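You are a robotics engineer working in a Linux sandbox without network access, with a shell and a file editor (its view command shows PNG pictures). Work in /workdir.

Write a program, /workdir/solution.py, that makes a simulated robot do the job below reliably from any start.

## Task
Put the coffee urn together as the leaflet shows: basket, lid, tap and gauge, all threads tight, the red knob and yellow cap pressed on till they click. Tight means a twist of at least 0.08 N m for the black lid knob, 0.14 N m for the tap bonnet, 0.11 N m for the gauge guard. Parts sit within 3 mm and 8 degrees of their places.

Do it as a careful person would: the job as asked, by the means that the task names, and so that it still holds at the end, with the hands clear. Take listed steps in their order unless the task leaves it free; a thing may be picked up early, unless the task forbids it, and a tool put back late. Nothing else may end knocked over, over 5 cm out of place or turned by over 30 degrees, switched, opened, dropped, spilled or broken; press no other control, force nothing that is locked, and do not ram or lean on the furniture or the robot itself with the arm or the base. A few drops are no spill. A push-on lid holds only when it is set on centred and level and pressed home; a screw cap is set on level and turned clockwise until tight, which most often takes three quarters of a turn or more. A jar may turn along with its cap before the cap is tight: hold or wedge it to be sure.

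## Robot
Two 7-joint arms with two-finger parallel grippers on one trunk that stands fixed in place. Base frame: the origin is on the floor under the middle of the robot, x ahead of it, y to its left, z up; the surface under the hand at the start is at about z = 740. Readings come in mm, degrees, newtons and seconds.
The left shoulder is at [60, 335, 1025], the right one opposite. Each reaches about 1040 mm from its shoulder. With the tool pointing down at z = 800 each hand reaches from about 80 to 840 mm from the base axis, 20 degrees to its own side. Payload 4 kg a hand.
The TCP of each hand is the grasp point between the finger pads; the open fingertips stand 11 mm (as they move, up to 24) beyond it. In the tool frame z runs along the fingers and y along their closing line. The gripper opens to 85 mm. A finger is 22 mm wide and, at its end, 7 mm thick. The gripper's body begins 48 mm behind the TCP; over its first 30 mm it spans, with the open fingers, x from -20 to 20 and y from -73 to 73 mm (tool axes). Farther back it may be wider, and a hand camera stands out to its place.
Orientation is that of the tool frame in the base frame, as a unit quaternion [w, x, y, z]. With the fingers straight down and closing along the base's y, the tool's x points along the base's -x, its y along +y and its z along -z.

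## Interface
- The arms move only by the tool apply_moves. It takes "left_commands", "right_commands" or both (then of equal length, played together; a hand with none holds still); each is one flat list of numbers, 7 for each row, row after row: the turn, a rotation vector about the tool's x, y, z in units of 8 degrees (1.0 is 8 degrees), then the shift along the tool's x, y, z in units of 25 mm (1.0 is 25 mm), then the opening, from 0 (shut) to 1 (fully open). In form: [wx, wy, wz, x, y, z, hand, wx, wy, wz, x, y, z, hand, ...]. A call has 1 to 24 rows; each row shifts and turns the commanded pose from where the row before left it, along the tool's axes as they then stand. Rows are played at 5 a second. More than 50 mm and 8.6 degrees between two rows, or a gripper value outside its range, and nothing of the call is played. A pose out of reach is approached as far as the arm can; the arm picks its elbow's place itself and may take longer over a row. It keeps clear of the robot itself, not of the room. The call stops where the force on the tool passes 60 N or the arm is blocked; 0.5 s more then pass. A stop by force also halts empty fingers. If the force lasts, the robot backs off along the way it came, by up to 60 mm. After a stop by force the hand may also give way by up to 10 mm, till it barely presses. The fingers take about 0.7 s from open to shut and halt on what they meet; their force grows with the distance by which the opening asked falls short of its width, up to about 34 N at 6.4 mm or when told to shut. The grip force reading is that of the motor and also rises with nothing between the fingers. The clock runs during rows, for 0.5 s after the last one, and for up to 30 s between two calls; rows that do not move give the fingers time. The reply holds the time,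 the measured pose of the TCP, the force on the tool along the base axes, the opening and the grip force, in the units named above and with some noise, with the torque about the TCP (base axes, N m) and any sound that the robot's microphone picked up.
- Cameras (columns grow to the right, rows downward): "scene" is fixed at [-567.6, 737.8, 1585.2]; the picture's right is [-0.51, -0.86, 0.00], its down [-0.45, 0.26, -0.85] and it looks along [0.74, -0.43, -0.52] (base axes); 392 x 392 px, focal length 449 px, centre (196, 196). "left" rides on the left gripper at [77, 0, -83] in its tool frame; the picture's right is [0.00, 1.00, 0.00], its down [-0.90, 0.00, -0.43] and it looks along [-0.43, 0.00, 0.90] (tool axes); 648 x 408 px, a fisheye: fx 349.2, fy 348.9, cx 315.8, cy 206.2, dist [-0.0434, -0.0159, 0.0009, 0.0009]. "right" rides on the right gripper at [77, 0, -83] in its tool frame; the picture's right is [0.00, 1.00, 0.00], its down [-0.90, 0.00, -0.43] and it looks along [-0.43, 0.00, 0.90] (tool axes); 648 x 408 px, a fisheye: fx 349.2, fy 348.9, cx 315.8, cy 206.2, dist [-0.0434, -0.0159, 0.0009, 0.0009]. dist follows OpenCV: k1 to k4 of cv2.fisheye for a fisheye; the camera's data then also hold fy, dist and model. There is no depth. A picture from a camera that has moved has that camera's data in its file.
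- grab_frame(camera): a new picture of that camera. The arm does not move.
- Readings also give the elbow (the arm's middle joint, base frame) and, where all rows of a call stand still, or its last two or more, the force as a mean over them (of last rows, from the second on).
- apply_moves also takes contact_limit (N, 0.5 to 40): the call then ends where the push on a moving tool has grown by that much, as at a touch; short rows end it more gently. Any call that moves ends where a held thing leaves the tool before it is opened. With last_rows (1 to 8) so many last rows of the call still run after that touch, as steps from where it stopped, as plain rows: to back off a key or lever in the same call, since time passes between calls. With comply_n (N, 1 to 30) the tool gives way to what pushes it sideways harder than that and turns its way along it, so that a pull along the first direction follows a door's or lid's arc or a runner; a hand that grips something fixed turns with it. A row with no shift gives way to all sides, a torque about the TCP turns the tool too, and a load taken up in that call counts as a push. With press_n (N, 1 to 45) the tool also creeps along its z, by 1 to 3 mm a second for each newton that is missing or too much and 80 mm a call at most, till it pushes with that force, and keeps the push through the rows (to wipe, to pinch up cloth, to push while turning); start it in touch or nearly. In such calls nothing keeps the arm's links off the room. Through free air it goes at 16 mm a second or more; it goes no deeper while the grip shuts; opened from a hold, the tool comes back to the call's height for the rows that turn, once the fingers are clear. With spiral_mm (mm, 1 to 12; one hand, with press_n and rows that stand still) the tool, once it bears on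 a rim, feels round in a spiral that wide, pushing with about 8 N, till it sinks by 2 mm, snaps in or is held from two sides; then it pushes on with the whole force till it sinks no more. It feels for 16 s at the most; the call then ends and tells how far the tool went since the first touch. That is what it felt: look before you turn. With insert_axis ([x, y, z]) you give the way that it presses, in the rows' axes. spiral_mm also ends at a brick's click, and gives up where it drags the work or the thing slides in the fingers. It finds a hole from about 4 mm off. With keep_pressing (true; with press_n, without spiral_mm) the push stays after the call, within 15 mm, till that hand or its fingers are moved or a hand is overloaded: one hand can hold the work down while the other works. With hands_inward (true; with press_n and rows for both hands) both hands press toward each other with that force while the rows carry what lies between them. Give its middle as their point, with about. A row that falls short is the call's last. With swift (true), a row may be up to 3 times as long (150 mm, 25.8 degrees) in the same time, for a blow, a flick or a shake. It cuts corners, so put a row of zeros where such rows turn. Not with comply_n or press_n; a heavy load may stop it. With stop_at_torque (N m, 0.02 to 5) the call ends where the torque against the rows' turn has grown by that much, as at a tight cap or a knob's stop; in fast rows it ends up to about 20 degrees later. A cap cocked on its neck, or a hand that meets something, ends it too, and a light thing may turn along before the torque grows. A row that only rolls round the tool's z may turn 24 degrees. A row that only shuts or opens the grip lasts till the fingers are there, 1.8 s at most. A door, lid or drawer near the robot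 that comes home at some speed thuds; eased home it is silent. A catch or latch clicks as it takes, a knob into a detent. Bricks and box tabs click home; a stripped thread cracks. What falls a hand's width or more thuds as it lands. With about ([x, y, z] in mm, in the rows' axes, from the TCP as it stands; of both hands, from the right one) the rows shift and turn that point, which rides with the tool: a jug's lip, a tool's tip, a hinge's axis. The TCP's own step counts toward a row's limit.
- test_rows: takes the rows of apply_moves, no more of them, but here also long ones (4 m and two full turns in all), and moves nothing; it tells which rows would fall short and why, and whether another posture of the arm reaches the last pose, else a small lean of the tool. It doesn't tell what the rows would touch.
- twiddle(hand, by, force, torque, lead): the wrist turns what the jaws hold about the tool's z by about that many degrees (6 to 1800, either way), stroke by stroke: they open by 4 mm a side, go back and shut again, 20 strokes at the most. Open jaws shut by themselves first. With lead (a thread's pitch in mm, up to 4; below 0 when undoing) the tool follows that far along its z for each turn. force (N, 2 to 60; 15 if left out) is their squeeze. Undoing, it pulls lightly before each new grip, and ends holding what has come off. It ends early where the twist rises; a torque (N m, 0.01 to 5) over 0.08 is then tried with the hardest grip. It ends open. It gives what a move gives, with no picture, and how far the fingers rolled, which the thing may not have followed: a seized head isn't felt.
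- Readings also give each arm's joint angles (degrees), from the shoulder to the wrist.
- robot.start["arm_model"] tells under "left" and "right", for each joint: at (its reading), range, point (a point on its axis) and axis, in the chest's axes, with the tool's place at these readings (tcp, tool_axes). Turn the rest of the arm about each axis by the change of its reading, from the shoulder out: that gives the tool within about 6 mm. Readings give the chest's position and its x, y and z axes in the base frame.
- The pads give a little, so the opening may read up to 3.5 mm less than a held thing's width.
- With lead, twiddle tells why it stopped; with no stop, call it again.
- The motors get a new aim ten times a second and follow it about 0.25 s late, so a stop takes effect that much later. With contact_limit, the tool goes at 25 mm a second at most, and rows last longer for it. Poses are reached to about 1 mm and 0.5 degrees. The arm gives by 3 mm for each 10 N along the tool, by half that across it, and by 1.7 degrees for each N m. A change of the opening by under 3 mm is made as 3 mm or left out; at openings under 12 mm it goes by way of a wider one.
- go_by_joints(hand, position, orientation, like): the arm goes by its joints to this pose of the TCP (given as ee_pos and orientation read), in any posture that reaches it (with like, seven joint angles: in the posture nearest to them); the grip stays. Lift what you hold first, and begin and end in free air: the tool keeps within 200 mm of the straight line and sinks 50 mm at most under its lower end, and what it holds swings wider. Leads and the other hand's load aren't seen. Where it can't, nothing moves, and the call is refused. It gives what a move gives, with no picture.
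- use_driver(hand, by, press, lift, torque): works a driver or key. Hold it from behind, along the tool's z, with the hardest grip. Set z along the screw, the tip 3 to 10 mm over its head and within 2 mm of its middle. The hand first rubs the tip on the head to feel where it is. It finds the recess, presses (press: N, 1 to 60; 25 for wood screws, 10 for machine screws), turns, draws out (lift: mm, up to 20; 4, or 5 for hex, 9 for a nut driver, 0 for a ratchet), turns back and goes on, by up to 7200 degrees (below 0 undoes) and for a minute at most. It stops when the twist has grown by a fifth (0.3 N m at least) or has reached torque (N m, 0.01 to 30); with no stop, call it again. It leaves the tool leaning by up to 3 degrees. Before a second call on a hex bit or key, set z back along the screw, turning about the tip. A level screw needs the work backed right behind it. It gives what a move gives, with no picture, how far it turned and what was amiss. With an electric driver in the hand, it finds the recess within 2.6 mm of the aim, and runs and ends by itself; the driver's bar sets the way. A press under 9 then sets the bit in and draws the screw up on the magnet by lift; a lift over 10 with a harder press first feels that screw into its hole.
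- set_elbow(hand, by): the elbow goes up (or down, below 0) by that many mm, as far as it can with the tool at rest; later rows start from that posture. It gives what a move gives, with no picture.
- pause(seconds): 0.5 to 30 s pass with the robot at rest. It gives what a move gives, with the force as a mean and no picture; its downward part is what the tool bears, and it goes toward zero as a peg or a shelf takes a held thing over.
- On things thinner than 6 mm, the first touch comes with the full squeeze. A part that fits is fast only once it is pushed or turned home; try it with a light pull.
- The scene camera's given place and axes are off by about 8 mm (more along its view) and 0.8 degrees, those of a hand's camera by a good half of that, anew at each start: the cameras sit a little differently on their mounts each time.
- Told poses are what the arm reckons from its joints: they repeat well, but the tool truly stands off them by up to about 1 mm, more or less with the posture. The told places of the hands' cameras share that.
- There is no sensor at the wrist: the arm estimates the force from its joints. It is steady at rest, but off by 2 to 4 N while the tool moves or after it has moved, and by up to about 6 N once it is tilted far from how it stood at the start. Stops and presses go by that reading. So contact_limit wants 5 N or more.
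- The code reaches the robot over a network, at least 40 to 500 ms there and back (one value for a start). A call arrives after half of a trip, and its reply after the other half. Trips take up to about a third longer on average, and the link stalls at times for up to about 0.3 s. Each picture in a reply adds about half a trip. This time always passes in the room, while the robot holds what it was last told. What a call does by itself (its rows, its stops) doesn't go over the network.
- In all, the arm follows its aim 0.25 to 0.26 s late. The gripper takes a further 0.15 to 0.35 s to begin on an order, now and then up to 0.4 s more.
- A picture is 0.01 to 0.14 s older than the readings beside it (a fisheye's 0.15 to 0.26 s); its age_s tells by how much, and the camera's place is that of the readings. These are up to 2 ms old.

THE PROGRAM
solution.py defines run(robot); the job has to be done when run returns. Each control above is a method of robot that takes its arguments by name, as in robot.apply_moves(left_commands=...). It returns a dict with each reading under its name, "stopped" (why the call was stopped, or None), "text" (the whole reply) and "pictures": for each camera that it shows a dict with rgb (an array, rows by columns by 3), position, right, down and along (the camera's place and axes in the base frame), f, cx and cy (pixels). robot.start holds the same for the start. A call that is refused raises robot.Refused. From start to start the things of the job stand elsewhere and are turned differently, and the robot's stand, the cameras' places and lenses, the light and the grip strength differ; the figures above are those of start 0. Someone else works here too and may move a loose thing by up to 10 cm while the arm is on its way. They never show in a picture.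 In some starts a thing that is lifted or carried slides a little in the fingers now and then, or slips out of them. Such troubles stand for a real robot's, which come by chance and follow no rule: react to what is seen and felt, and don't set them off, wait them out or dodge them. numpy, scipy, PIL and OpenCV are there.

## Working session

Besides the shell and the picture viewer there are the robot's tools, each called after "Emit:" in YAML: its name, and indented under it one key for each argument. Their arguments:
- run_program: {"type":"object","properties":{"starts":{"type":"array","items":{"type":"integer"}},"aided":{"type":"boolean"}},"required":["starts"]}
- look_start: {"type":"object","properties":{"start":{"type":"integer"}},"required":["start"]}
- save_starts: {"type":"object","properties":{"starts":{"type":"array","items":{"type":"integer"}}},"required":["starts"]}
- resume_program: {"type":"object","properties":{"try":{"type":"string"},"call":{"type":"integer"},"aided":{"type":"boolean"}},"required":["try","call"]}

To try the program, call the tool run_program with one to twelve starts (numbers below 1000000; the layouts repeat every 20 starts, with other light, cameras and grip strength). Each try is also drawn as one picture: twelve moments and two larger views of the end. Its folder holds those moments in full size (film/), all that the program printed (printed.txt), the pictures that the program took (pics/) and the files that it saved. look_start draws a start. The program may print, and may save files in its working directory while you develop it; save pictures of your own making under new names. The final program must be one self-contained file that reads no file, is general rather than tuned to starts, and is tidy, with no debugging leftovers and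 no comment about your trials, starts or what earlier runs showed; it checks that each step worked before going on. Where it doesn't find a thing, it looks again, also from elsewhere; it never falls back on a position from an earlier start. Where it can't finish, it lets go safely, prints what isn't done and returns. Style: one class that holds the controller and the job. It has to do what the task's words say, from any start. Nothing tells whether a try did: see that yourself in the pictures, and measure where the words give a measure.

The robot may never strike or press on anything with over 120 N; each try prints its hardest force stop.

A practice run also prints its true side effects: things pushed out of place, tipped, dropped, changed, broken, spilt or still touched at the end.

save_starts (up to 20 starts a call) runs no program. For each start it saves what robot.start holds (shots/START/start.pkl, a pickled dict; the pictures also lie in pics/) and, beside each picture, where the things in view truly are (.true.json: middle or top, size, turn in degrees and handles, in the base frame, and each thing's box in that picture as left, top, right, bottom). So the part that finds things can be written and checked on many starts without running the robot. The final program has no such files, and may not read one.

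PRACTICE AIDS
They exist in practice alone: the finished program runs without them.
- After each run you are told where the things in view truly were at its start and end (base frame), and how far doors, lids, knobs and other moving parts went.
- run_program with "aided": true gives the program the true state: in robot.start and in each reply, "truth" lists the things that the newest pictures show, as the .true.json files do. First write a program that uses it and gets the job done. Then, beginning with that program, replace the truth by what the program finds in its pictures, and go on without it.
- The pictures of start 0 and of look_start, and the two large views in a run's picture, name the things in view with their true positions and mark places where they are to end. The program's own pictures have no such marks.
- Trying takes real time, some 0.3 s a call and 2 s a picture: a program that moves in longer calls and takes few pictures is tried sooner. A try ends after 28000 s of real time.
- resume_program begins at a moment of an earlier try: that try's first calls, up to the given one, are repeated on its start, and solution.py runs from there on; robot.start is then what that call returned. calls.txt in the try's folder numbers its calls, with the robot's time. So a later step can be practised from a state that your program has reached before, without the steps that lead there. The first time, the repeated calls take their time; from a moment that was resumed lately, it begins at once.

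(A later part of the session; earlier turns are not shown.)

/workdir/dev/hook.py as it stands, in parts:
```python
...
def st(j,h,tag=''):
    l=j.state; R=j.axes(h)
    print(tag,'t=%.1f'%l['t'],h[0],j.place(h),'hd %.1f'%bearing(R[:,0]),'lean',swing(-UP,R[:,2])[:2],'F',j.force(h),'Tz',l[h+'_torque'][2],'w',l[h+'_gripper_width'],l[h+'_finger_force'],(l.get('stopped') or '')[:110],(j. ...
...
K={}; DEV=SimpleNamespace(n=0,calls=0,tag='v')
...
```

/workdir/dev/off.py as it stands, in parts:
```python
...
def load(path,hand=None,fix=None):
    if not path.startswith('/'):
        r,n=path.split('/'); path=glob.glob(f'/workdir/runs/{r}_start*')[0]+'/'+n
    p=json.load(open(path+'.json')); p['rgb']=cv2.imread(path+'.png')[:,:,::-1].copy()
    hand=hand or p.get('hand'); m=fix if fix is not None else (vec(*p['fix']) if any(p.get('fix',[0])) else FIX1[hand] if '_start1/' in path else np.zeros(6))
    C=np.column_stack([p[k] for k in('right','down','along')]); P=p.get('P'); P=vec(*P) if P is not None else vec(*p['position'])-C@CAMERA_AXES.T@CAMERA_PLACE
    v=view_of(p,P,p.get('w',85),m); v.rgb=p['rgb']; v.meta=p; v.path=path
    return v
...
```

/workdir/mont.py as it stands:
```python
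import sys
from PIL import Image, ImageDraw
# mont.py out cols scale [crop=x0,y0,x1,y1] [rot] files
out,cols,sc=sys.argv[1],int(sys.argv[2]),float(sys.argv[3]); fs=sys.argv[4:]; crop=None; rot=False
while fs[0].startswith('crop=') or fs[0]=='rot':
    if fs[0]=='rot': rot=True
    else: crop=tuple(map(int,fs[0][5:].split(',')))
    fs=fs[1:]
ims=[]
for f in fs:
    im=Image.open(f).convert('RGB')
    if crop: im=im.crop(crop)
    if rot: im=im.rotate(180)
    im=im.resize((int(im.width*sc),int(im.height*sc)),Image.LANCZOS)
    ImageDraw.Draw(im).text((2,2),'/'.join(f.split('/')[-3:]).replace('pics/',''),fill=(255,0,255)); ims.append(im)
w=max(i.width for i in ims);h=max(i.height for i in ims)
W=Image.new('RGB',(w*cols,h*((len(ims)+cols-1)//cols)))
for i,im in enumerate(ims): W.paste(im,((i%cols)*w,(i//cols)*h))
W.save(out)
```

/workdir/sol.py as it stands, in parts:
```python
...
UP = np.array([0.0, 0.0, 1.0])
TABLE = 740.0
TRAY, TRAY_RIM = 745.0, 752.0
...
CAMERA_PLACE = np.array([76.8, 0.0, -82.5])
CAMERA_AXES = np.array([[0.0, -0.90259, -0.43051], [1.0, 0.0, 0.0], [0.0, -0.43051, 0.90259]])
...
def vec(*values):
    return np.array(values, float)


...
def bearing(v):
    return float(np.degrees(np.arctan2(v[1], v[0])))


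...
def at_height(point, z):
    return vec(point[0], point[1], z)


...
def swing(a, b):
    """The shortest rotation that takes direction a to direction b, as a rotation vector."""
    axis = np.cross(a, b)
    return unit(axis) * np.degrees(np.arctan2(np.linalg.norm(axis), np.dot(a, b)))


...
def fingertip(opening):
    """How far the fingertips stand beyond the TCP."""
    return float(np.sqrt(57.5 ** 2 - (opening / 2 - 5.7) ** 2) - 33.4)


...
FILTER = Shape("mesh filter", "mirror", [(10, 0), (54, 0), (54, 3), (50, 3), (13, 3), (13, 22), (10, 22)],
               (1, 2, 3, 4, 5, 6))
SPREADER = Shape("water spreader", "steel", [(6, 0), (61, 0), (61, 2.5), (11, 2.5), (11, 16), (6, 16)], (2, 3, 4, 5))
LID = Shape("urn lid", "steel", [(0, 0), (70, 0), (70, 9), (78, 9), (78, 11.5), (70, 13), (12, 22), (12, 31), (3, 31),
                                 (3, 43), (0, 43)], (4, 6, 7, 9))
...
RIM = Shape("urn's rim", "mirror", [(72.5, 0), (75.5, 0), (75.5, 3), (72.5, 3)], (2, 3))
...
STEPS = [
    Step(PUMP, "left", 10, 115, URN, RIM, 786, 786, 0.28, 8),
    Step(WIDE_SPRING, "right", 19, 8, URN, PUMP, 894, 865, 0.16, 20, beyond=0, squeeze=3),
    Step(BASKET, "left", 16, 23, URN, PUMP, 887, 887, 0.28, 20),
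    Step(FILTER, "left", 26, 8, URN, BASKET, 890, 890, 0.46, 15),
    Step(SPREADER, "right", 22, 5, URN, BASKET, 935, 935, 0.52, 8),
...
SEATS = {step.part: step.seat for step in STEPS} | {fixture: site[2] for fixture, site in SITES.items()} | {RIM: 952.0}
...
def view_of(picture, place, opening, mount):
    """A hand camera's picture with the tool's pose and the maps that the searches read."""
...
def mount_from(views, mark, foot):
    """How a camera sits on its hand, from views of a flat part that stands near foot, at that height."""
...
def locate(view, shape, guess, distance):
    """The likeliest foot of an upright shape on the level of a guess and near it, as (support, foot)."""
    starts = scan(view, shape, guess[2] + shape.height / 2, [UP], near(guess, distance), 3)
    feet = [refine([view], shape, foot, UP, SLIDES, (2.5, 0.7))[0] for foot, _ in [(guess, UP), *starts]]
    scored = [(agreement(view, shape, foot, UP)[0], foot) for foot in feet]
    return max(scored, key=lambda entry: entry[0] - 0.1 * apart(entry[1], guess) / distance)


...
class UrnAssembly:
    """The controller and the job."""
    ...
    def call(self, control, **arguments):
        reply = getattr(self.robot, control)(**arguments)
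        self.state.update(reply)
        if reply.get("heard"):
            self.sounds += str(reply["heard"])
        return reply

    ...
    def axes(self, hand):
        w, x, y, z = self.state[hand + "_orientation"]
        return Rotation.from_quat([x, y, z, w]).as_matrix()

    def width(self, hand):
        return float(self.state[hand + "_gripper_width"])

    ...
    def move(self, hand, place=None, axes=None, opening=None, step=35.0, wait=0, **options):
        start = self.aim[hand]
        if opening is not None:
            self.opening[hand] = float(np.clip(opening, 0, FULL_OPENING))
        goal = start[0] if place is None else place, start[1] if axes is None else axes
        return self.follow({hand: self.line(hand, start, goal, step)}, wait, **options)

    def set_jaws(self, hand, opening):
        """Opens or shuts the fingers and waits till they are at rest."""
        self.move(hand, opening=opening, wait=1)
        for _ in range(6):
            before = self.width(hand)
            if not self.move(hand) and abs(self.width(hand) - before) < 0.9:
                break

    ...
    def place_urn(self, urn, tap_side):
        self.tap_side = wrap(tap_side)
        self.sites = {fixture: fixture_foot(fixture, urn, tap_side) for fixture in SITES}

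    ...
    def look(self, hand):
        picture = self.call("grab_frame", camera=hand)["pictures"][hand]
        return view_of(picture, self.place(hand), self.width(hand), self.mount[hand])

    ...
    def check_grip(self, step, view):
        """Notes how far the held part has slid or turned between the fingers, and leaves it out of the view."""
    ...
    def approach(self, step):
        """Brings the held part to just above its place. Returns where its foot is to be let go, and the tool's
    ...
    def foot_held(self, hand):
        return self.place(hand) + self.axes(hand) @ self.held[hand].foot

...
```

```bash
cd /workdir && cat dev/off.py; cat b.sh r.sh final.sh; cat dev/hook.py; cat dev/mkres.py; cat dev/ecatch.py
```

```text
import sys, json, glob, os, time
sys.path.insert(0,'/workdir')
from sol import *
import sol
np.set_printoptions(precision=2,suppress=True,linewidth=170)
FIX1={'right':vec(1.95,-6.28,-7.2,.32,-.12,.14),'left':vec(-4.65,2.94,9.06,.24,.22,.34)}
def load(path,hand=None,fix=None):
    if not path.startswith('/'):
        r,n=path.split('/'); path=glob.glob(f'/workdir/runs/{r}_start*')[0]+'/'+n
    p=json.load(open(path+'.json')); p['rgb']=cv2.imread(path+'.png')[:,:,::-1].copy()
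    hand=hand or p.get('hand'); m=fix if fix is not None else (vec(*p['fix']) if any(p.get('fix',[0])) else FIX1[hand] if '_start1/' in path else np.zeros(6))
    C=np.column_stack([p[k] for k in('right','down','along')]); P=p.get('P'); P=vec(*P) if P is not None else vec(*p['position'])-C@CAMERA_AXES.T@CAMERA_PLACE
    v=view_of(p,P,p.get('w',85),m); v.rgb=p['rgb']; v.meta=p; v.path=path
    return v
def over(v,items,size=440,pad=10,text=None,dots=True):
    """items: (shape, foot, axis[, colour])"""
    P=[(project(v,it[1]+edges_of(it[0],it[1],it[2],v.eye)[0]),it[3] if len(it)>3 else (255,0,255)) for it in items]
    a=np.concatenate([p for p,_ in P]); a=np.clip(a,[-20,-20],[668,428]); m=(a.max(0)+a.min(0))/2; half=(a.max(0)-a.min(0)).max()/2+pad; sc=size/2/half
    M=np.array([[-sc,0,sc*m[0]+size/2],[0,-sc,sc*m[1]+size/2]])
    im=cv2.warpAffine(v.rgb,M,(size,size),flags=cv2.INTER_CUBIC)
    if dots:
        for p,c in P:
            for q in p@M[:,:2].T+M[:,2]: cv2.circle(im,(int(q[0]*16),int(q[1]*16)),16,c,-1,cv2.LINE_AA,4)
    cv2.putText(im,text or items[0][0].name,(3,14),0,.45,(255,255,0),1,cv2.LINE_AA)
    return im
def sheet(ims,cols,out='/workdir/tmp/a.png'):
    h=max(i.shape[0] for i in ims);w=max(i.shape[1] for i in ims); W=np.zeros((h*((len(ims)+cols-1)//cols),w*cols,3),np.uint8)
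    for k,i in enumerate(ims): W[k//cols*h:k//cols*h+i.shape[0],k%cols*w:k%cols*w+i.shape[1]]=i
    cv2.imwrite(out,W[:,:,::-1])
def runviews(run,pat='*',fix=True):
    d=glob.glob(f'/workdir/runs/{run}_start*')[0] if '_' not in run else '/workdir/runs/'+run
    M={}
    for f in sorted(glob.glob(d+'/[0-9]*.json')):
        p=json.load(open(f))
        if any(p['fix']): M[p['hand']]=vec(*p['fix'])
    out=[]
    for f in sorted(glob.glob(d+f'/{pat}.json')):
        out.append(load(f[:-5],fix=M.get(json.load(open(f))['hand'],np.zeros(6)) if fix else np.zeros(6)))
    return out
def rect(v,z,x0,x1,y0,y1,s=2):
    X,Y=np.meshgrid(np.arange(x1,x0,-1/s),np.arange(y1,y0,-1/s),indexing='ij')
    p=project(v,np.stack([X,Y,z+0*X],-1)).astype(np.float32)
    return cv2.remap(v.rgb,p,None,cv2.INTER_LINEAR)
#!/bin/bash
cd /workdir; cat src/p*.py > sol.py
if [ -n "$1" ]; then f=""; for d in "$@"; do f="$f dev/$d.py"; done; cat sol.py dev/hook.py $f > solution.py; else cp sol.py solution.py; fi
python3 -m py_compile solution.py
#!/bin/bash
# r.sh [RUN STEPNO] [extra drivers]: build the dev job, optionally resuming from a checkpoint
cd /workdir
if [ -n "$2" ]; then d=$(ls -d runs/$1* | head -1); f=$d/ck_$(printf %02d $2).ck; echo "import json; RESUME=json.loads('''$(cat $f)''')" > dev/_res.py; echo "resume try=$(basename $d) call=$(python3 -c "import json;print(json.load(open('$f'))['call'])")"; shift 2; else echo "RESUME=None" > dev/_res.py; fi
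./b.sh _res job "$@"
#!/bin/bash
cd /workdir; cat src/p*.py > sol.py; grep -v '# DEV' sol.py > solution.py; python3 -m py_compile solution.py

import json,time
np.set_printoptions(precision=2,suppress=True,linewidth=170)
def st(j,h,tag=''):
    l=j.state; R=j.axes(h)
    print(tag,'t=%.1f'%l['t'],h[0],j.place(h),'hd %.1f'%bearing(R[:,0]),'lean',swing(-UP,R[:,2])[:2],'F',j.force(h),'Tz',l[h+'_torque'][2],'w',l[h+'_gripper_width'],l[h+'_finger_force'],(l.get('stopped') or '')[:110],(j.last or {}).get('heard') or '')
def jt(j,h): print('   joints',j.state[h+'_joint angles'],'elbow',j.state[h+'_elbow'],j.posture(h,j.place(h),j.axes(h)))
K={}; DEV=SimpleNamespace(n=0,calls=0,tag='v')
def truth(j,n):
    for t in j.state.get('truth') or []:
        if t['name']==n: return t
_call=UrnAssembly.call
def _c(self,control,**a):
    r=_call(self,control,**a); DEV.calls+=1
    for t in r.get('truth') or []: K[t['name']]=t
    if control!='grab_frame': self.last=r
    else:
        h=a['camera']; p=r['pictures'][h]; DEV.n+=1; name='%03d_%s'%(DEV.n,DEV.tag.replace(' ','_'))
        cv2.imwrite(name+'.png',p['rgb'][:,:,::-1])
        json.dump({**{k:(v.tolist() if hasattr(v,'tolist') else v) for k,v in p.items() if k!='rgb'},'P':self.place(h).tolist(),'w':self.width(h),'hand':h,'fix':self.mount[h].tolist(),'truth':r.get('truth'),'call':DEV.calls,'t':self.state['t']},open(name+'.json','w'))
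    if control=='set_elbow': print('      ELBOW raised',a['hand'],r['t'])
    if r.get('stopped') and not any(k in a for k in('contact_limit','stop_at_torque')): print('      STOP',r['stopped'],r['t'],'w',r['left_gripper_width'],r['right_gripper_width'])
    if r.get('heard'): print('      HEARD',r['heard'],'t',r['t'])
    return r
UrnAssembly.call=_c; UrnAssembly.last=None
def tpose(t):
    y,k=np.radians(t['yaw']),np.radians(t['tilt'])
    return vec(*t['centre']),t['yaw'],t['tilt']
def swivel(j,h):
    al=unit(j.place(h)-WRIST*j.axes(h)[:,2]-SHOULDER[h]); up=unit(UP-al[2]*al); e=vec(*j.state[h+'_elbow'])-SHOULDER[h]
    return np.degrees(np.arctan2(SIDE[h]*e@np.cross(up,al),e@up))
UrnAssembly.force=lambda j,h:np.array(j.state[h+"_force"],float)
import sys,glob,json,numpy as np
s=sys.argv[1]; d=json.load(open(glob.glob('runs/038_start%s/*released*.json'%s)[0]))
T={}
for f in sorted(glob.glob('runs/038_start%s/[0-9]*.json'%s)):
    e=json.load(open(f))
    if e['call']<=d['call']:
        for t in e['truth'] or []: T[t['name']]=t
open('dev/_x.py','w').write('X=%r\n'%dict(mount=d['fix'],T={k:v for k,v in T.items()},call=d['call']))
print('038_start'+s,d['call'])
def run(robot):
    j=UrnAssembly(robot); K.update(X['T']); h='right'; S={s.part:s for s in STEPS}; DEV.n=500
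    j.mount[h]=vec(*X['mount']); j.opening[h]=28.5; j.origin=vec(*K['water spreader']['centre'][:2])
    u=K['coffee urn body']; j.place_urn(vec(*u['centre'])-35*toward(u['yaw']-90),u['yaw']-90)
    for p in PARTS[h]:
        if p is not SEAL and p.name in K and K[p.name]['tilt']<45: j.loose[p]=(at_height(K[p.name]['centre'],TRAY),UP); j.guesses[p]=[j.loose[p]]
    s=S[SEAL]
    def seen(t):
        st(j,h,'   %s'%t); tag(t); j.look(h); print('  >>',t,tstr('gauge seal'))
    try:
        P,A=j.aim[h]; j.move(h,P+57*A[:,2],step=10,wait=1); j.move(h,at_height(j.aim[h][0],853),step=2,contact_limit=6); seen('down')
        j.set_jaws(h,9); seen('shut'); print('holds',j.holds(h))
        j.held[h]=SimpleNamespace(part=SEAL,foot=vec(1.3,0,28.5),axis=UP@facing(0,10),width=j.width(h))
        j.move(h,j.place(h)+25*UP,step=5,wait=1); seen('lifted')
        j.set_down(s,s.pitch); j.take(s); end=j.take_aim(s)
        axes=facing(j.heading_at(s),j.upright_pitch(h)); off=axes@j.held[h].foot
        j.move(h,at_height(end,854)-off,axes); j.move(h,at_height(end,833)-off,step=7,wait=1)
        o=toward(j.heading_at(s)); sd=np.cross(UP,o)
        for a,b in ((0,0),(0,1),(0,2),(0,-1),(0,-2),(1,0),(-1,0),(2,0),(-2,0),(0,0)):
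            e=end+a*o+b*sd
            j.move(h,at_height(e,831)-off,axes,wait=1); d0=j.foot_held(h)-at_height(e,831)
            j.move(h,e-off-0.5*UP,step=1.5,wait=1); d=j.foot_held(h)-e; F=j.force(h)
            j.move(h,at_height(e,834)-off,wait=1); j.look(h)
            print('  >> at',a,b,'above',d0,'stop',d,'F',F,tstr('gauge seal'),j.width(h))
    except (Setback,Unfinished) as e: print('ABORT',e)
    print('END'+'\n'*2500)
```

```bash
cd /workdir && cat > tmp/d209.py <<'E'
from off import *
P='/workdir/runs/047_start209/pics/%03d_%s'
def L(n,h='left',m=np.zeros(6),w=85):
    v=load(P%(n,h),h,m); 
    p=v.meta; C=np.column_stack([p[k] for k in('right','down','along')]); Pl=vec(*p['position'])-C@CAMERA_AXES.T@CAMERA_PLACE
    u=view_of(p,Pl,w,m); u.rgb=v.rgb; u.meta=p; return u
M={}
for h,ns,mark in (('left',(58,60,64,66,69,71,74,76),FILTER),('right',(21,23,26,28,31,33,36,38),SPREADER)):
    vs=[L(n,h) for n in ns]
    f=at_height(vs[1].place,TRAY)
    M[h],mis=mount_from(vs,mark,f); print(h,M[h],mis)
import pickle; pickle.dump(M,open('/workdir/tmp/m209.pkl','wb'))
m=M['left']
for n,h in ((180,'left'),(235,'left'),(260,'left'),(285,'right'),(290,'left')):
    v=L(n,h,M[h])
    print(n,[ (s.name,np.round(locate(v,s,vec(497,-15,SEATS[s]),30)[0],2),locate(v,s,vec(497,-15,SEATS[s]),30)[1]) for s in (RIM,SPREADER)])
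for n in (297,306,324,346,348,350,363,365,367,369,381,383,385,387,394,411,432,434,436):
    v=L(n,'left',m,24 if n not in (297,363,365,367,381,383,385) else 40)
    print(n,'tcp',v.place,'hd',bearing(v.axes[:,0]),swing(-UP,v.axes[:,2]))
E
PYTHONPATH=dev:$PYTHONPATH python3 tmp/d209.py; P=runs/047_start209/pics; python3 mont.py tmp/m1.png 4 0.6 $P/350_left.png $P/363_left.png $P/365_left.png $P/367_left.png $P/369_left.png $P/381_left.png $P/383_left.png $P/385_left.png $P/387_left.png $P/394_left.png $P/411_left.png $P/432_left.png $P/434_left.png $P/436_left.png $P/448_left.png $P/451_left.png $P/454_left.png $P/456_left.png $P/467_left.png $P/474_left.png
```

```text
calib [ 5.22  3.64 -5.87 -0.26 -0.3  -0.24] [429.27 347.44 745.  ] [0.09 0.34 0.14 0.04 0.07 0.03 0.31 0.02 0.12 0.08 0.05 0.   0.03 0.11 0.05 0.2 ]
left [ 5.22  3.64 -5.87 -0.26 -0.3  -0.24] 0.12800102995345242
calib [ 2.76  2.62 -0.53 -0.58 -0.34  0.1 ] [ 615.61 -275.3   745.  ] [0.02 0.08 0.05 0.24 0.01 0.21 0.04 0.21 0.09 0.05 0.04 0.06 0.01 0.06 0.01 0.1 ]
right [ 2.76  2.62 -0.53 -0.58 -0.34  0.1 ] 0.09634151877927621
180 [("urn's rim", np.float64(0.56), array([498.44, -29.85, 952.  ])), ('water spreader', np.float64(0.11), array([513.01, -11.77, 935.  ]))]
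235 [("urn's rim", np.float64(0.61), array([498.66, -30.2 , 952.  ])), ('water spreader', np.float64(0.5), array([498.23, -29.72, 935.  ]))]
260 [("urn's rim", np.float64(0.63), array([498.42, -29.98, 952.  ])), ('water spreader', np.float64(0.31), array([498.71, -29.3 , 935.  ]))]
285 [("urn's rim", np.float64(0.57), array([498.34, -28.27, 952.  ])), ('water spreader', np.float64(0.75), array([499.22, -28.53, 935.  ]))]
290 [("urn's rim", np.float64(0.83), array([498.46, -29.64, 952.  ])), ('water spreader', np.float64(0.73), array([498.44, -28.8 , 935.  ]))]
297 tcp [591.93 322.93 840.98] hd -0.05806830797611412 [-0.1  -0.02  0.  ]
306 tcp [ 428.62   28.23 1057.42] hd -39.794404861357975 [-0.23 -0.09  0.  ]
324 tcp [ 429.25   28.15 1058.31] hd -39.8463225644074 [-0.6  -0.08  0.  ]
346 tcp [ 599.78  285.43 1043.95] hd -0.15384637164790171 [ -0.11 -22.26   0.  ]
348 tcp [ 659.91  145.29 1044.68] hd -0.14265850512733944 [ -0.14 -22.23   0.  ]
350 tcp [ 519.42  215.52 1043.87] hd -0.15303220287672173 [ -0.12 -22.23   0.  ]
363 tcp [ 499.54  -30.04 1029.31] hd -39.66904843200576 [ 0.09  0.03 -0.  ]
365 tcp [531.02 263.75 900.39] hd 3.5979713700326643 [  0.98 -15.34   0.  ]
367 tcp [524.58 363.43 899.92] hd 3.586437963849077 [  0.96 -15.32   0.  ]
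369 tcp [560.47 368.16 846.13] hd 0.14843653337508814 [ 0.25 -0.05  0.  ]
381 tcp [ 499.07  -29.49 1030.16] hd -39.65773687838674 [-0.21 -0.07  0.  ]
383 tcp [530.65 266.1  900.5 ] hd 3.879531528838106 [  0.85 -15.23   0.  ]
385 tcp [524.17 365.54 899.64] hd 3.8879946290599396 [  0.82 -15.19   0.  ]
387 tcp [560.72 372.21 846.76] hd -30.01421860017732 [-0.14  0.05  0.  ]
394 tcp [ 429.47   27.27 1056.61] hd -39.700915867857546 [ 0.01  0.1  -0.  ]
411 tcp [ 429.55   28.07 1056.59] hd -39.81624968260279 [ 0.21  0.11 -0.  ]
432 tcp [ 599.8   285.74 1044.34] hd -0.11825685287701021 [  0.2 -22.    0. ]
434 tcp [ 659.78  145.24 1044.16] hd 0.14871972676725315 [ -0.12 -22.1    0.  ]
436 tcp [ 520.06  214.97 1043.88] hd 0.17465707120383722 [ -0.08 -22.09   0.  ]
```

View /workdir/tmp/m1.png

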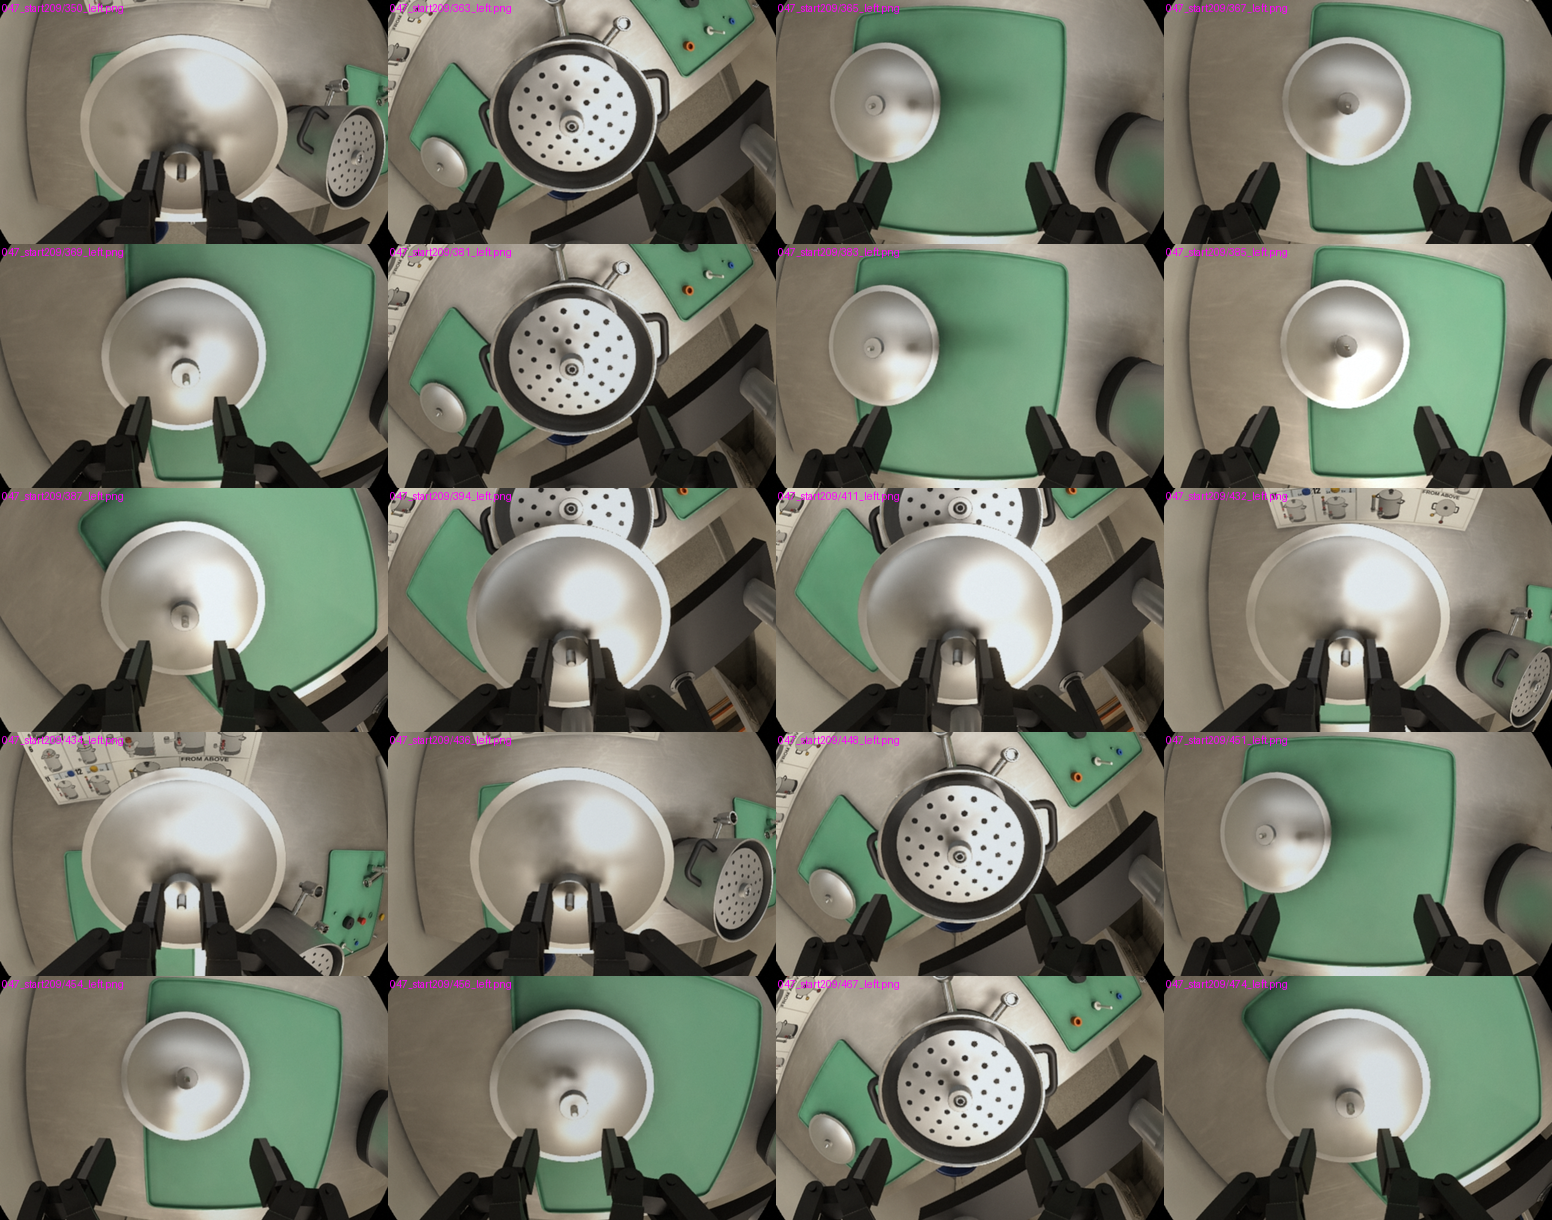

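```bash
cd /workdir && cat dev/job.py; cat > dev/elid.py <<'E'
def tstr2(n):
    t=K.get(n); return t and (n,np.round(t['centre'],1),round(t['yaw'],1),round(t['tilt'],1))
def run(robot):
    j=UrnAssembly(robot); h='left'; S={s.part:s for s in STEPS}; DEV.n=500; s=S[LID]
    j.mount[h]=vec(5.22,3.64,-5.87,-0.26,-0.3,-0.24); j.mount['right']=vec(2.76,2.62,-0.53,-0.58,-0.34,0.1)
    j.opening[h]=0.0; j.opening['right']=j.width('right'); j.origin=vec(615.61,-275.3); j.place_urn(vec(498.46,-29.64,TABLE),-30); j.fitted=STEPS[:5]
    j.held[h]=SimpleNamespace(part=LID,foot=vec(0,0,24+fingertip(24)),axis=-UP,width=j.width(h))
    def seen(t):
        st(j,h,'   %s'%t); DEV.tag=t; v=j.look(h); j.call('grab_frame',camera='right') if 0 else None
        print('  >>',t,[tstr2(n) for n in ('urn lid','water spreader','coffee urn body','pump tube')],'held foot',j.foot_held(h))
        return v
    try:
        v=seen('first'); j.check_grip(s,v); print(j.held[h])
        end,axes,off=j.approach(s); seen('approach')
        for k in range(2):
            j.move(h,end-off-3*UP,step=4,contact_limit=6 if k==0 else 9); seen('low%d'%k)
            j.move(h,at_height(end,j.foot_held(h)[2]+3)-off,axes,wait=1); seen('up')
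        j.move(h,end-off-3*UP,step=4,contact_limit=15); seen('low15')
        j.set_jaws(h,38); seen('open')
    except (Setback,Unfinished) as e: print('ABORT',e)
    print('END'+'\n'*2500)
E
./b.sh elid
```

```text
BY={s.name:s for s in [*SITES,*PARTS['left'],*PARTS['right']]}
def ckpt(j):
    L=lambda a:np.asarray(a).tolist()
    json.dump(dict(call=DEV.calls,n=DEV.n,mount={h:L(m) for h,m in j.mount.items()},opening=j.opening,aim={h:[L(x) for x in a] for h,a in j.aim.items()},
      loose={p.name:[L(x) for x in v] for p,v in j.loose.items()},guesses={p.name:[[L(x) for x in g] for g in v] for p,v in j.guesses.items()},
      fitted=len(j.fitted),sites={p.name:L(v) for p,v in j.sites.items()},tap=j.tap_side,origin=L(j.origin)),open('ck_%02d.ck'%len(j.fitted),'w'))
def restore(j,c):
    A=np.array; DEV.calls=c['call']; DEV.n=c['n']; j.mount={h:A(m) for h,m in c['mount'].items()}; j.opening=c['opening']; j.aim={h:tuple(A(x) for x in a) for h,a in c['aim'].items()}
    j.loose={BY[p]:[A(x) for x in v] for p,v in c['loose'].items()}; j.guesses={BY[p]:[[A(x) for x in g] for g in v] for p,v in c['guesses'].items()}
    j.fitted=STEPS[:c['fitted']]; j.place_urn(A(c.get('urn',[0,0,0])),c['tap']); j.sites.update({BY[p]:A(v) for p,v in c.get('sites',{}).items()}); j.origin=A(c['origin'])
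def wrapm(name,pre=None,post=None):
    f=getattr(UrnAssembly,name)
    def g(self,*a,**k):
        if pre: pre(self,*a,**k)
        r=f(self,*a,**k)
        if post: post(self,r,*a,**k)
        return r
    setattr(UrnAssembly,name,g)
def tag(t): DEV.tag=t
def tstr(n):
    t=K.get(n); return '%s tilt %s z%s'%(t['centre'],t['tilt'],t['foot_top_z']) if t else '-'
def post_survey(j,r,hand,*a):
    for p in PARTS[hand]:
        if p.name in K and all(s.part is not p for s in j.fitted):
            d=[round(apart(middle_of(p,*g),K[p.name]['centre'])) for g in j.guesses[p]]
            if not d or d[0]>4: 
                print('   SURVEY MISS',p.name,d)
                if CHEAT: g=[vec(*K[p.name]['centre'])-UP*p.height/2*1,UP]; j.guesses[p].insert(0,g); j.loose.pop(p,None)
SEEN={}; CHEAT=False; STOP_AT=None
def post_look(j,v,hand):
    g=j.held[hand]
    for t in j.state.get('truth') or []:
        n=t['name']
        if g and n==g.part.name:
            d=(vec(*t['centre'])-v.place)@v.axes-(g.foot+g.axis*g.part.height/2)
            if np.linalg.norm(d)>1.6 or t['tilt']>1: print('   TRUE INHAND',n,d,'tilt',t['tilt'],'t',j.state['t'])
            SEEN.pop(n,None); continue
        if n in SEEN and np.linalg.norm(vec(*t['centre'])-SEEN[n])>4: print('   TRUE MOVED',n,SEEN[n],'->',tstr(n),'t',j.state['t'])
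        SEEN[n]=vec(*t['centre'])
wrapm('look',post=post_look)
wrapm('overview',lambda j,h,*a:tag('over_'+h),lambda j,r,h,*a:tag('cal_'+h))
wrapm('survey',post=post_survey)
wrapm('find_urn',lambda j,*a:tag('urn'),lambda j,r,*a:print('   true urn',K.get('coffee urn body') and (vec(*K['coffee urn body']['centre'])-35*toward(K['coffee urn body']['yaw']-90),K['coffee urn body']['yaw']-90)))
wrapm('find',lambda j,h,p,*a:tag('find_'+p.name),lambda j,r,h,p,*a:print('   found %.2f'%support([r[0]],p,*r[1:]),middle_of(p,*r[1:]),r[2],'true',tstr(p.name)))
wrapm('grasp',lambda j,s,*a:tag('hover_'+s.part.name),lambda j,r,s,*a:print('   held',j.held[s.hand].foot,j.held[s.hand].width))
wrapm('set_down',lambda j,s,*a:tag('spot_'+s.part.name))
wrapm('measure_rim',lambda j,s:tag('rim'))
wrapm('take_aim',lambda j,s:tag('aim_'+s.part.name),lambda j,r,s:print('   true guide',tstr(s.guide.name),'inhand',tstr(s.part.name)))
wrapm('find_seated',lambda j,s,*a:tag('seat_'+s.part.name),lambda j,r,s,*a:print('   SEATED' if r is not None else '   NOT SEATED',s.part.name,tstr(s.part.name),'want',s.seat))
wrapm('fit',lambda j,s:(ckpt(j),print('== %s t=%.0f call %d'%(s.part.name,j.state['t'],DEV.calls))))
def run(robot):
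    j=UrnAssembly(robot)
    for t in robot.start.get('truth') or []: K[t['name']]=t
    try:
        if RESUME: restore(j,RESUME)
        else: j.prepare()
        if STOP_AT: del STEPS[STOP_AT:]
        j.assemble()
    except Unfinished as e: print('UNFINISHED',e); j.give_up(e)
    print('END t',j.state['t'],'fitted',len(j.fitted)); print('\n'*2500)
```

Emit:
resume_program:
  try: "047_start209"
  call: 268
  aided: true

```text
start 209: the program ran to its end; ended at 465 s after 19 calls; force stops 0; side effects: none; picture: runs/048_start209/film.png
truly, at the start (base frame, mm): coffee urn body middle [475.0, -41.0, 847.0], turned -77.0 degrees; pump tube middle [617.0, 181.0, 827.0], turned -89.0 degrees; wide basket spring middle [525.0, -241.0, 756.0], turned -90.0 degrees; coffee basket middle [436.0, 203.0, 769.0], turned -89.0 degrees; mesh filter middle [429.0, 347.0, 756.0], turned -89.0 degrees; water spreader middle [615.0, -276.0, 753.0], turned -90.0 degrees; urn lid middle [593.0, 324.0, 766.0], turned -89.0 degrees; seat cup middle [415.0, -241.0, 754.0], turned -90.0 degrees; tap stem middle [415.0, -306.0, 776.0], turned -90.0 degrees; narrow tap spring middle [391.0, -517.0, 750.0], turned -1.0 degrees; gauge seal middle [398.0, -388.0, 749.0], turned -61.0 degrees; gauge tube middle [640.0, -381.0, 807.0], turned -90.0 degrees; black lid knob middle [676.0, -532.0, 754.0], turned -26.0 degrees; tap bonnet middle [490.0, -301.0, 756.0], turned -90.0 degrees; red tap knob middle [485.0, -366.0, 760.0], turned -90.0 degrees; gauge guard middle [615.0, -418.0, 760.0], turned 46.0 degrees
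truly, at the end (base frame, mm): coffee urn body middle [529.0, -47.0, 847.0], turned 61.0 degrees; urn lid middle [497.0, -29.0, 967.0], turned -129.0 degrees; seat cup middle [415.0, -241.0, 754.0], turned -90.0 degrees; tap stem middle [415.0, -306.0, 776.0], turned -90.0 degrees; narrow tap spring middle [391.0, -517.0, 750.0], turned -1.0 degrees; gauge seal middle [398.0, -388.0, 749.0], turned -61.0 degrees; gauge tube middle [640.0, -381.0, 807.0], turned -90.0 degrees; black lid knob middle [676.0, -532.0, 754.0], turned -26.0 degrees; tap bonnet middle [490.0, -301.0, 756.0], turned -90.0 degrees; red tap knob middle [485.0, -366.0, 760.0], turned -90.0 degrees; gauge guard middle [615.0, -418.0, 760.0], turned 46.0 degrees; gauge cap middle [463.0, -523.0, 750.0], turned -26.0 degrees; urn tap tray middle [525.0, -341.0, 755.0], turned -90.0 degrees; urn lid tray middle [525.0, 273.0, 746.0], turned -89.0 degrees
```

```bash
cd /workdir && cp tmp/final_047.py solution.py; grep -v '^$' runs/048_start209/printed.txt
```

```text
   first t=450.6 l [ 428.6   28.2 1057.6] hd -39.8 lean [-0.15 -0.07] F [ 0.6  1.8 -0.7] Tz 0.02 w 24.0 35.0  
  >> first [('urn lid', array([ 428.,   29., 1027.]), -129.0, 0), ('water spreader', array([499., -29., 943.]), -77.0, 0), ('coffee urn body', array([529., -47., 847.]), 61.0, 0), ('pump tube', array([499., -30., 868.]), -128.0, 0)] held foot [ 428.66   28.08 1009.85]
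   grip urn lid 0.67 0.67 [0. 0. 0.] -0.0
namespace(part=Shape(name='urn lid', colour='steel', profile=array([[ 0. ,  0. ],
       [70. ,  0. ],
       [70. ,  9. ],
       [78. ,  9. ],
       [78. , 11.5],
       [70. , 13. ],
       [12. , 22. ],
       [12. , 31. ],
       [ 3. , 31. ],
       [ 3. , 43. ],
       [ 0. , 43. ]]), rings=(4, 6, 7, 9), shown_from=-1.0, reversible=False), foot=array([ 0.  ,  0.  , 47.75]), axis=array([-0., -0., -1.]), width=24.0)
   grip urn lid 0.67 0.67 [0. 0. 0.] -0.0
   aim urn lid urn's rim 0.42 [498.23 -30.15 952.  ] [ -0.23  -0.51 212.  ]
   approach t=455.1 l [ 499.4  -29.8 1011.4] hd -39.8 lean [-0.29 -0.14] F [-0.3  0.2 -0.4] Tz 0.05 w 24.0 34.8  
  >> approach [('urn lid', array([499., -29., 981.]), -129.0, 0), ('water spreader', array([499., -29., 943.]), -77.0, 0), ('coffee urn body', array([529., -47., 847.]), 61.0, 0), ('pump tube', array([499., -30., 868.]), -128.0, 0)] held foot [499.51 -30.04 963.65]
   low0 t=457.2 l [498.9 -29.6 997.6] hd -39.8 lean [-0.29 -0.14] F [ 1.1 -1.1  1.7] Tz 0.05 w 24.0 35.0 stopped in row 6 (left hand): the force on the tool changed by as much as was asked; the commanded pose now li 
  >> low0 [('urn lid', array([498., -29., 967.]), -129.0, 0), ('water spreader', array([499., -29., 943.]), -77.0, 0), ('coffee urn body', array([529., -47., 847.]), 61.0, 0), ('pump tube', array([499., -30., 868.]), -128.0, 0)] held foot [499.01 -29.84 949.85]
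   up t=458.4 l [ 497.4  -29.7 1000.5] hd -39.8 lean [-0.11  0.04] F [ 3.1 -0.1 -0.3] Tz -0.09 w 24.0 35.0  
  >> up [('urn lid', array([497., -29., 970.]), -129.0, 1), ('water spreader', array([499., -29., 943.]), -77.0, 0), ('coffee urn body', array([529., -47., 847.]), 61.0, 0), ('pump tube', array([499., -30., 868.]), -128.0, 0)] held foot [497.37 -29.79 952.75]
   low1 t=459.9 l [497.7 -30.  997.6] hd -39.8 lean [0.04 0.11] F [ 2.2 -0.9  2.5] Tz 0.01 w 24.0 34.8 stopped in row 3 (left hand): the force on the tool changed by as much as was asked; the commanded pose now li 
  >> low1 [('urn lid', array([497., -29., 967.]), -129.0, 0), ('water spreader', array([499., -29., 943.]), -77.0, 0), ('coffee urn body', array([529., -47., 847.]), 61.0, 0), ('pump tube', array([499., -30., 868.]), -128.0, 0)] held foot [497.61 -29.97 949.85]
   up t=461.1 l [ 497.   -29.3 1000.6] hd -39.8 lean [-0.11  0.04] F [ 2.  -0.8 -2.2] Tz -0.01 w 24.0 34.3  
  >> up [('urn lid', array([497., -29., 970.]), -129.0, 2), ('water spreader', array([499., -29., 943.]), -77.0, 0), ('coffee urn body', array([529., -47., 847.]), 61.0, 0), ('pump tube', array([499., -30., 868.]), -128.0, 0)] held foot [496.97 -29.39 952.85]
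   low15 t=462.4 l [497.9 -29.7 997.6] hd -39.8 lean [-0.29 -0.14] F [ 0.7 -3.3  8.6] Tz 0.1 w 24.0 34.6  
  >> low15 [('urn lid', array([497., -29., 967.]), -129.0, 0), ('water spreader', array([499., -29., 943.]), -77.0, 0), ('coffee urn body', array([529., -47., 847.]), 61.0, 0), ('pump tube', array([499., -30., 868.]), -128.0, 0)] held foot [498.01 -29.94 949.85]
   open t=465.3 l [497.9 -29.7 997.6] hd -39.8 lean [-0.29 -0.14] F [-1.7 -1.2  1.1] Tz 0.1 w 38.1 0.0  
  >> open [('urn lid', array([497., -29., 967.]), -129.0, 0), ('water spreader', array([499., -29., 943.]), -77.0, 0), ('coffee urn body', array([529., -47., 847.]), 61.0, 0), ('pump tube', array([499., -30., 868.]), -128.0, 0)] held foot [498.01 -29.94 949.85]
END
```

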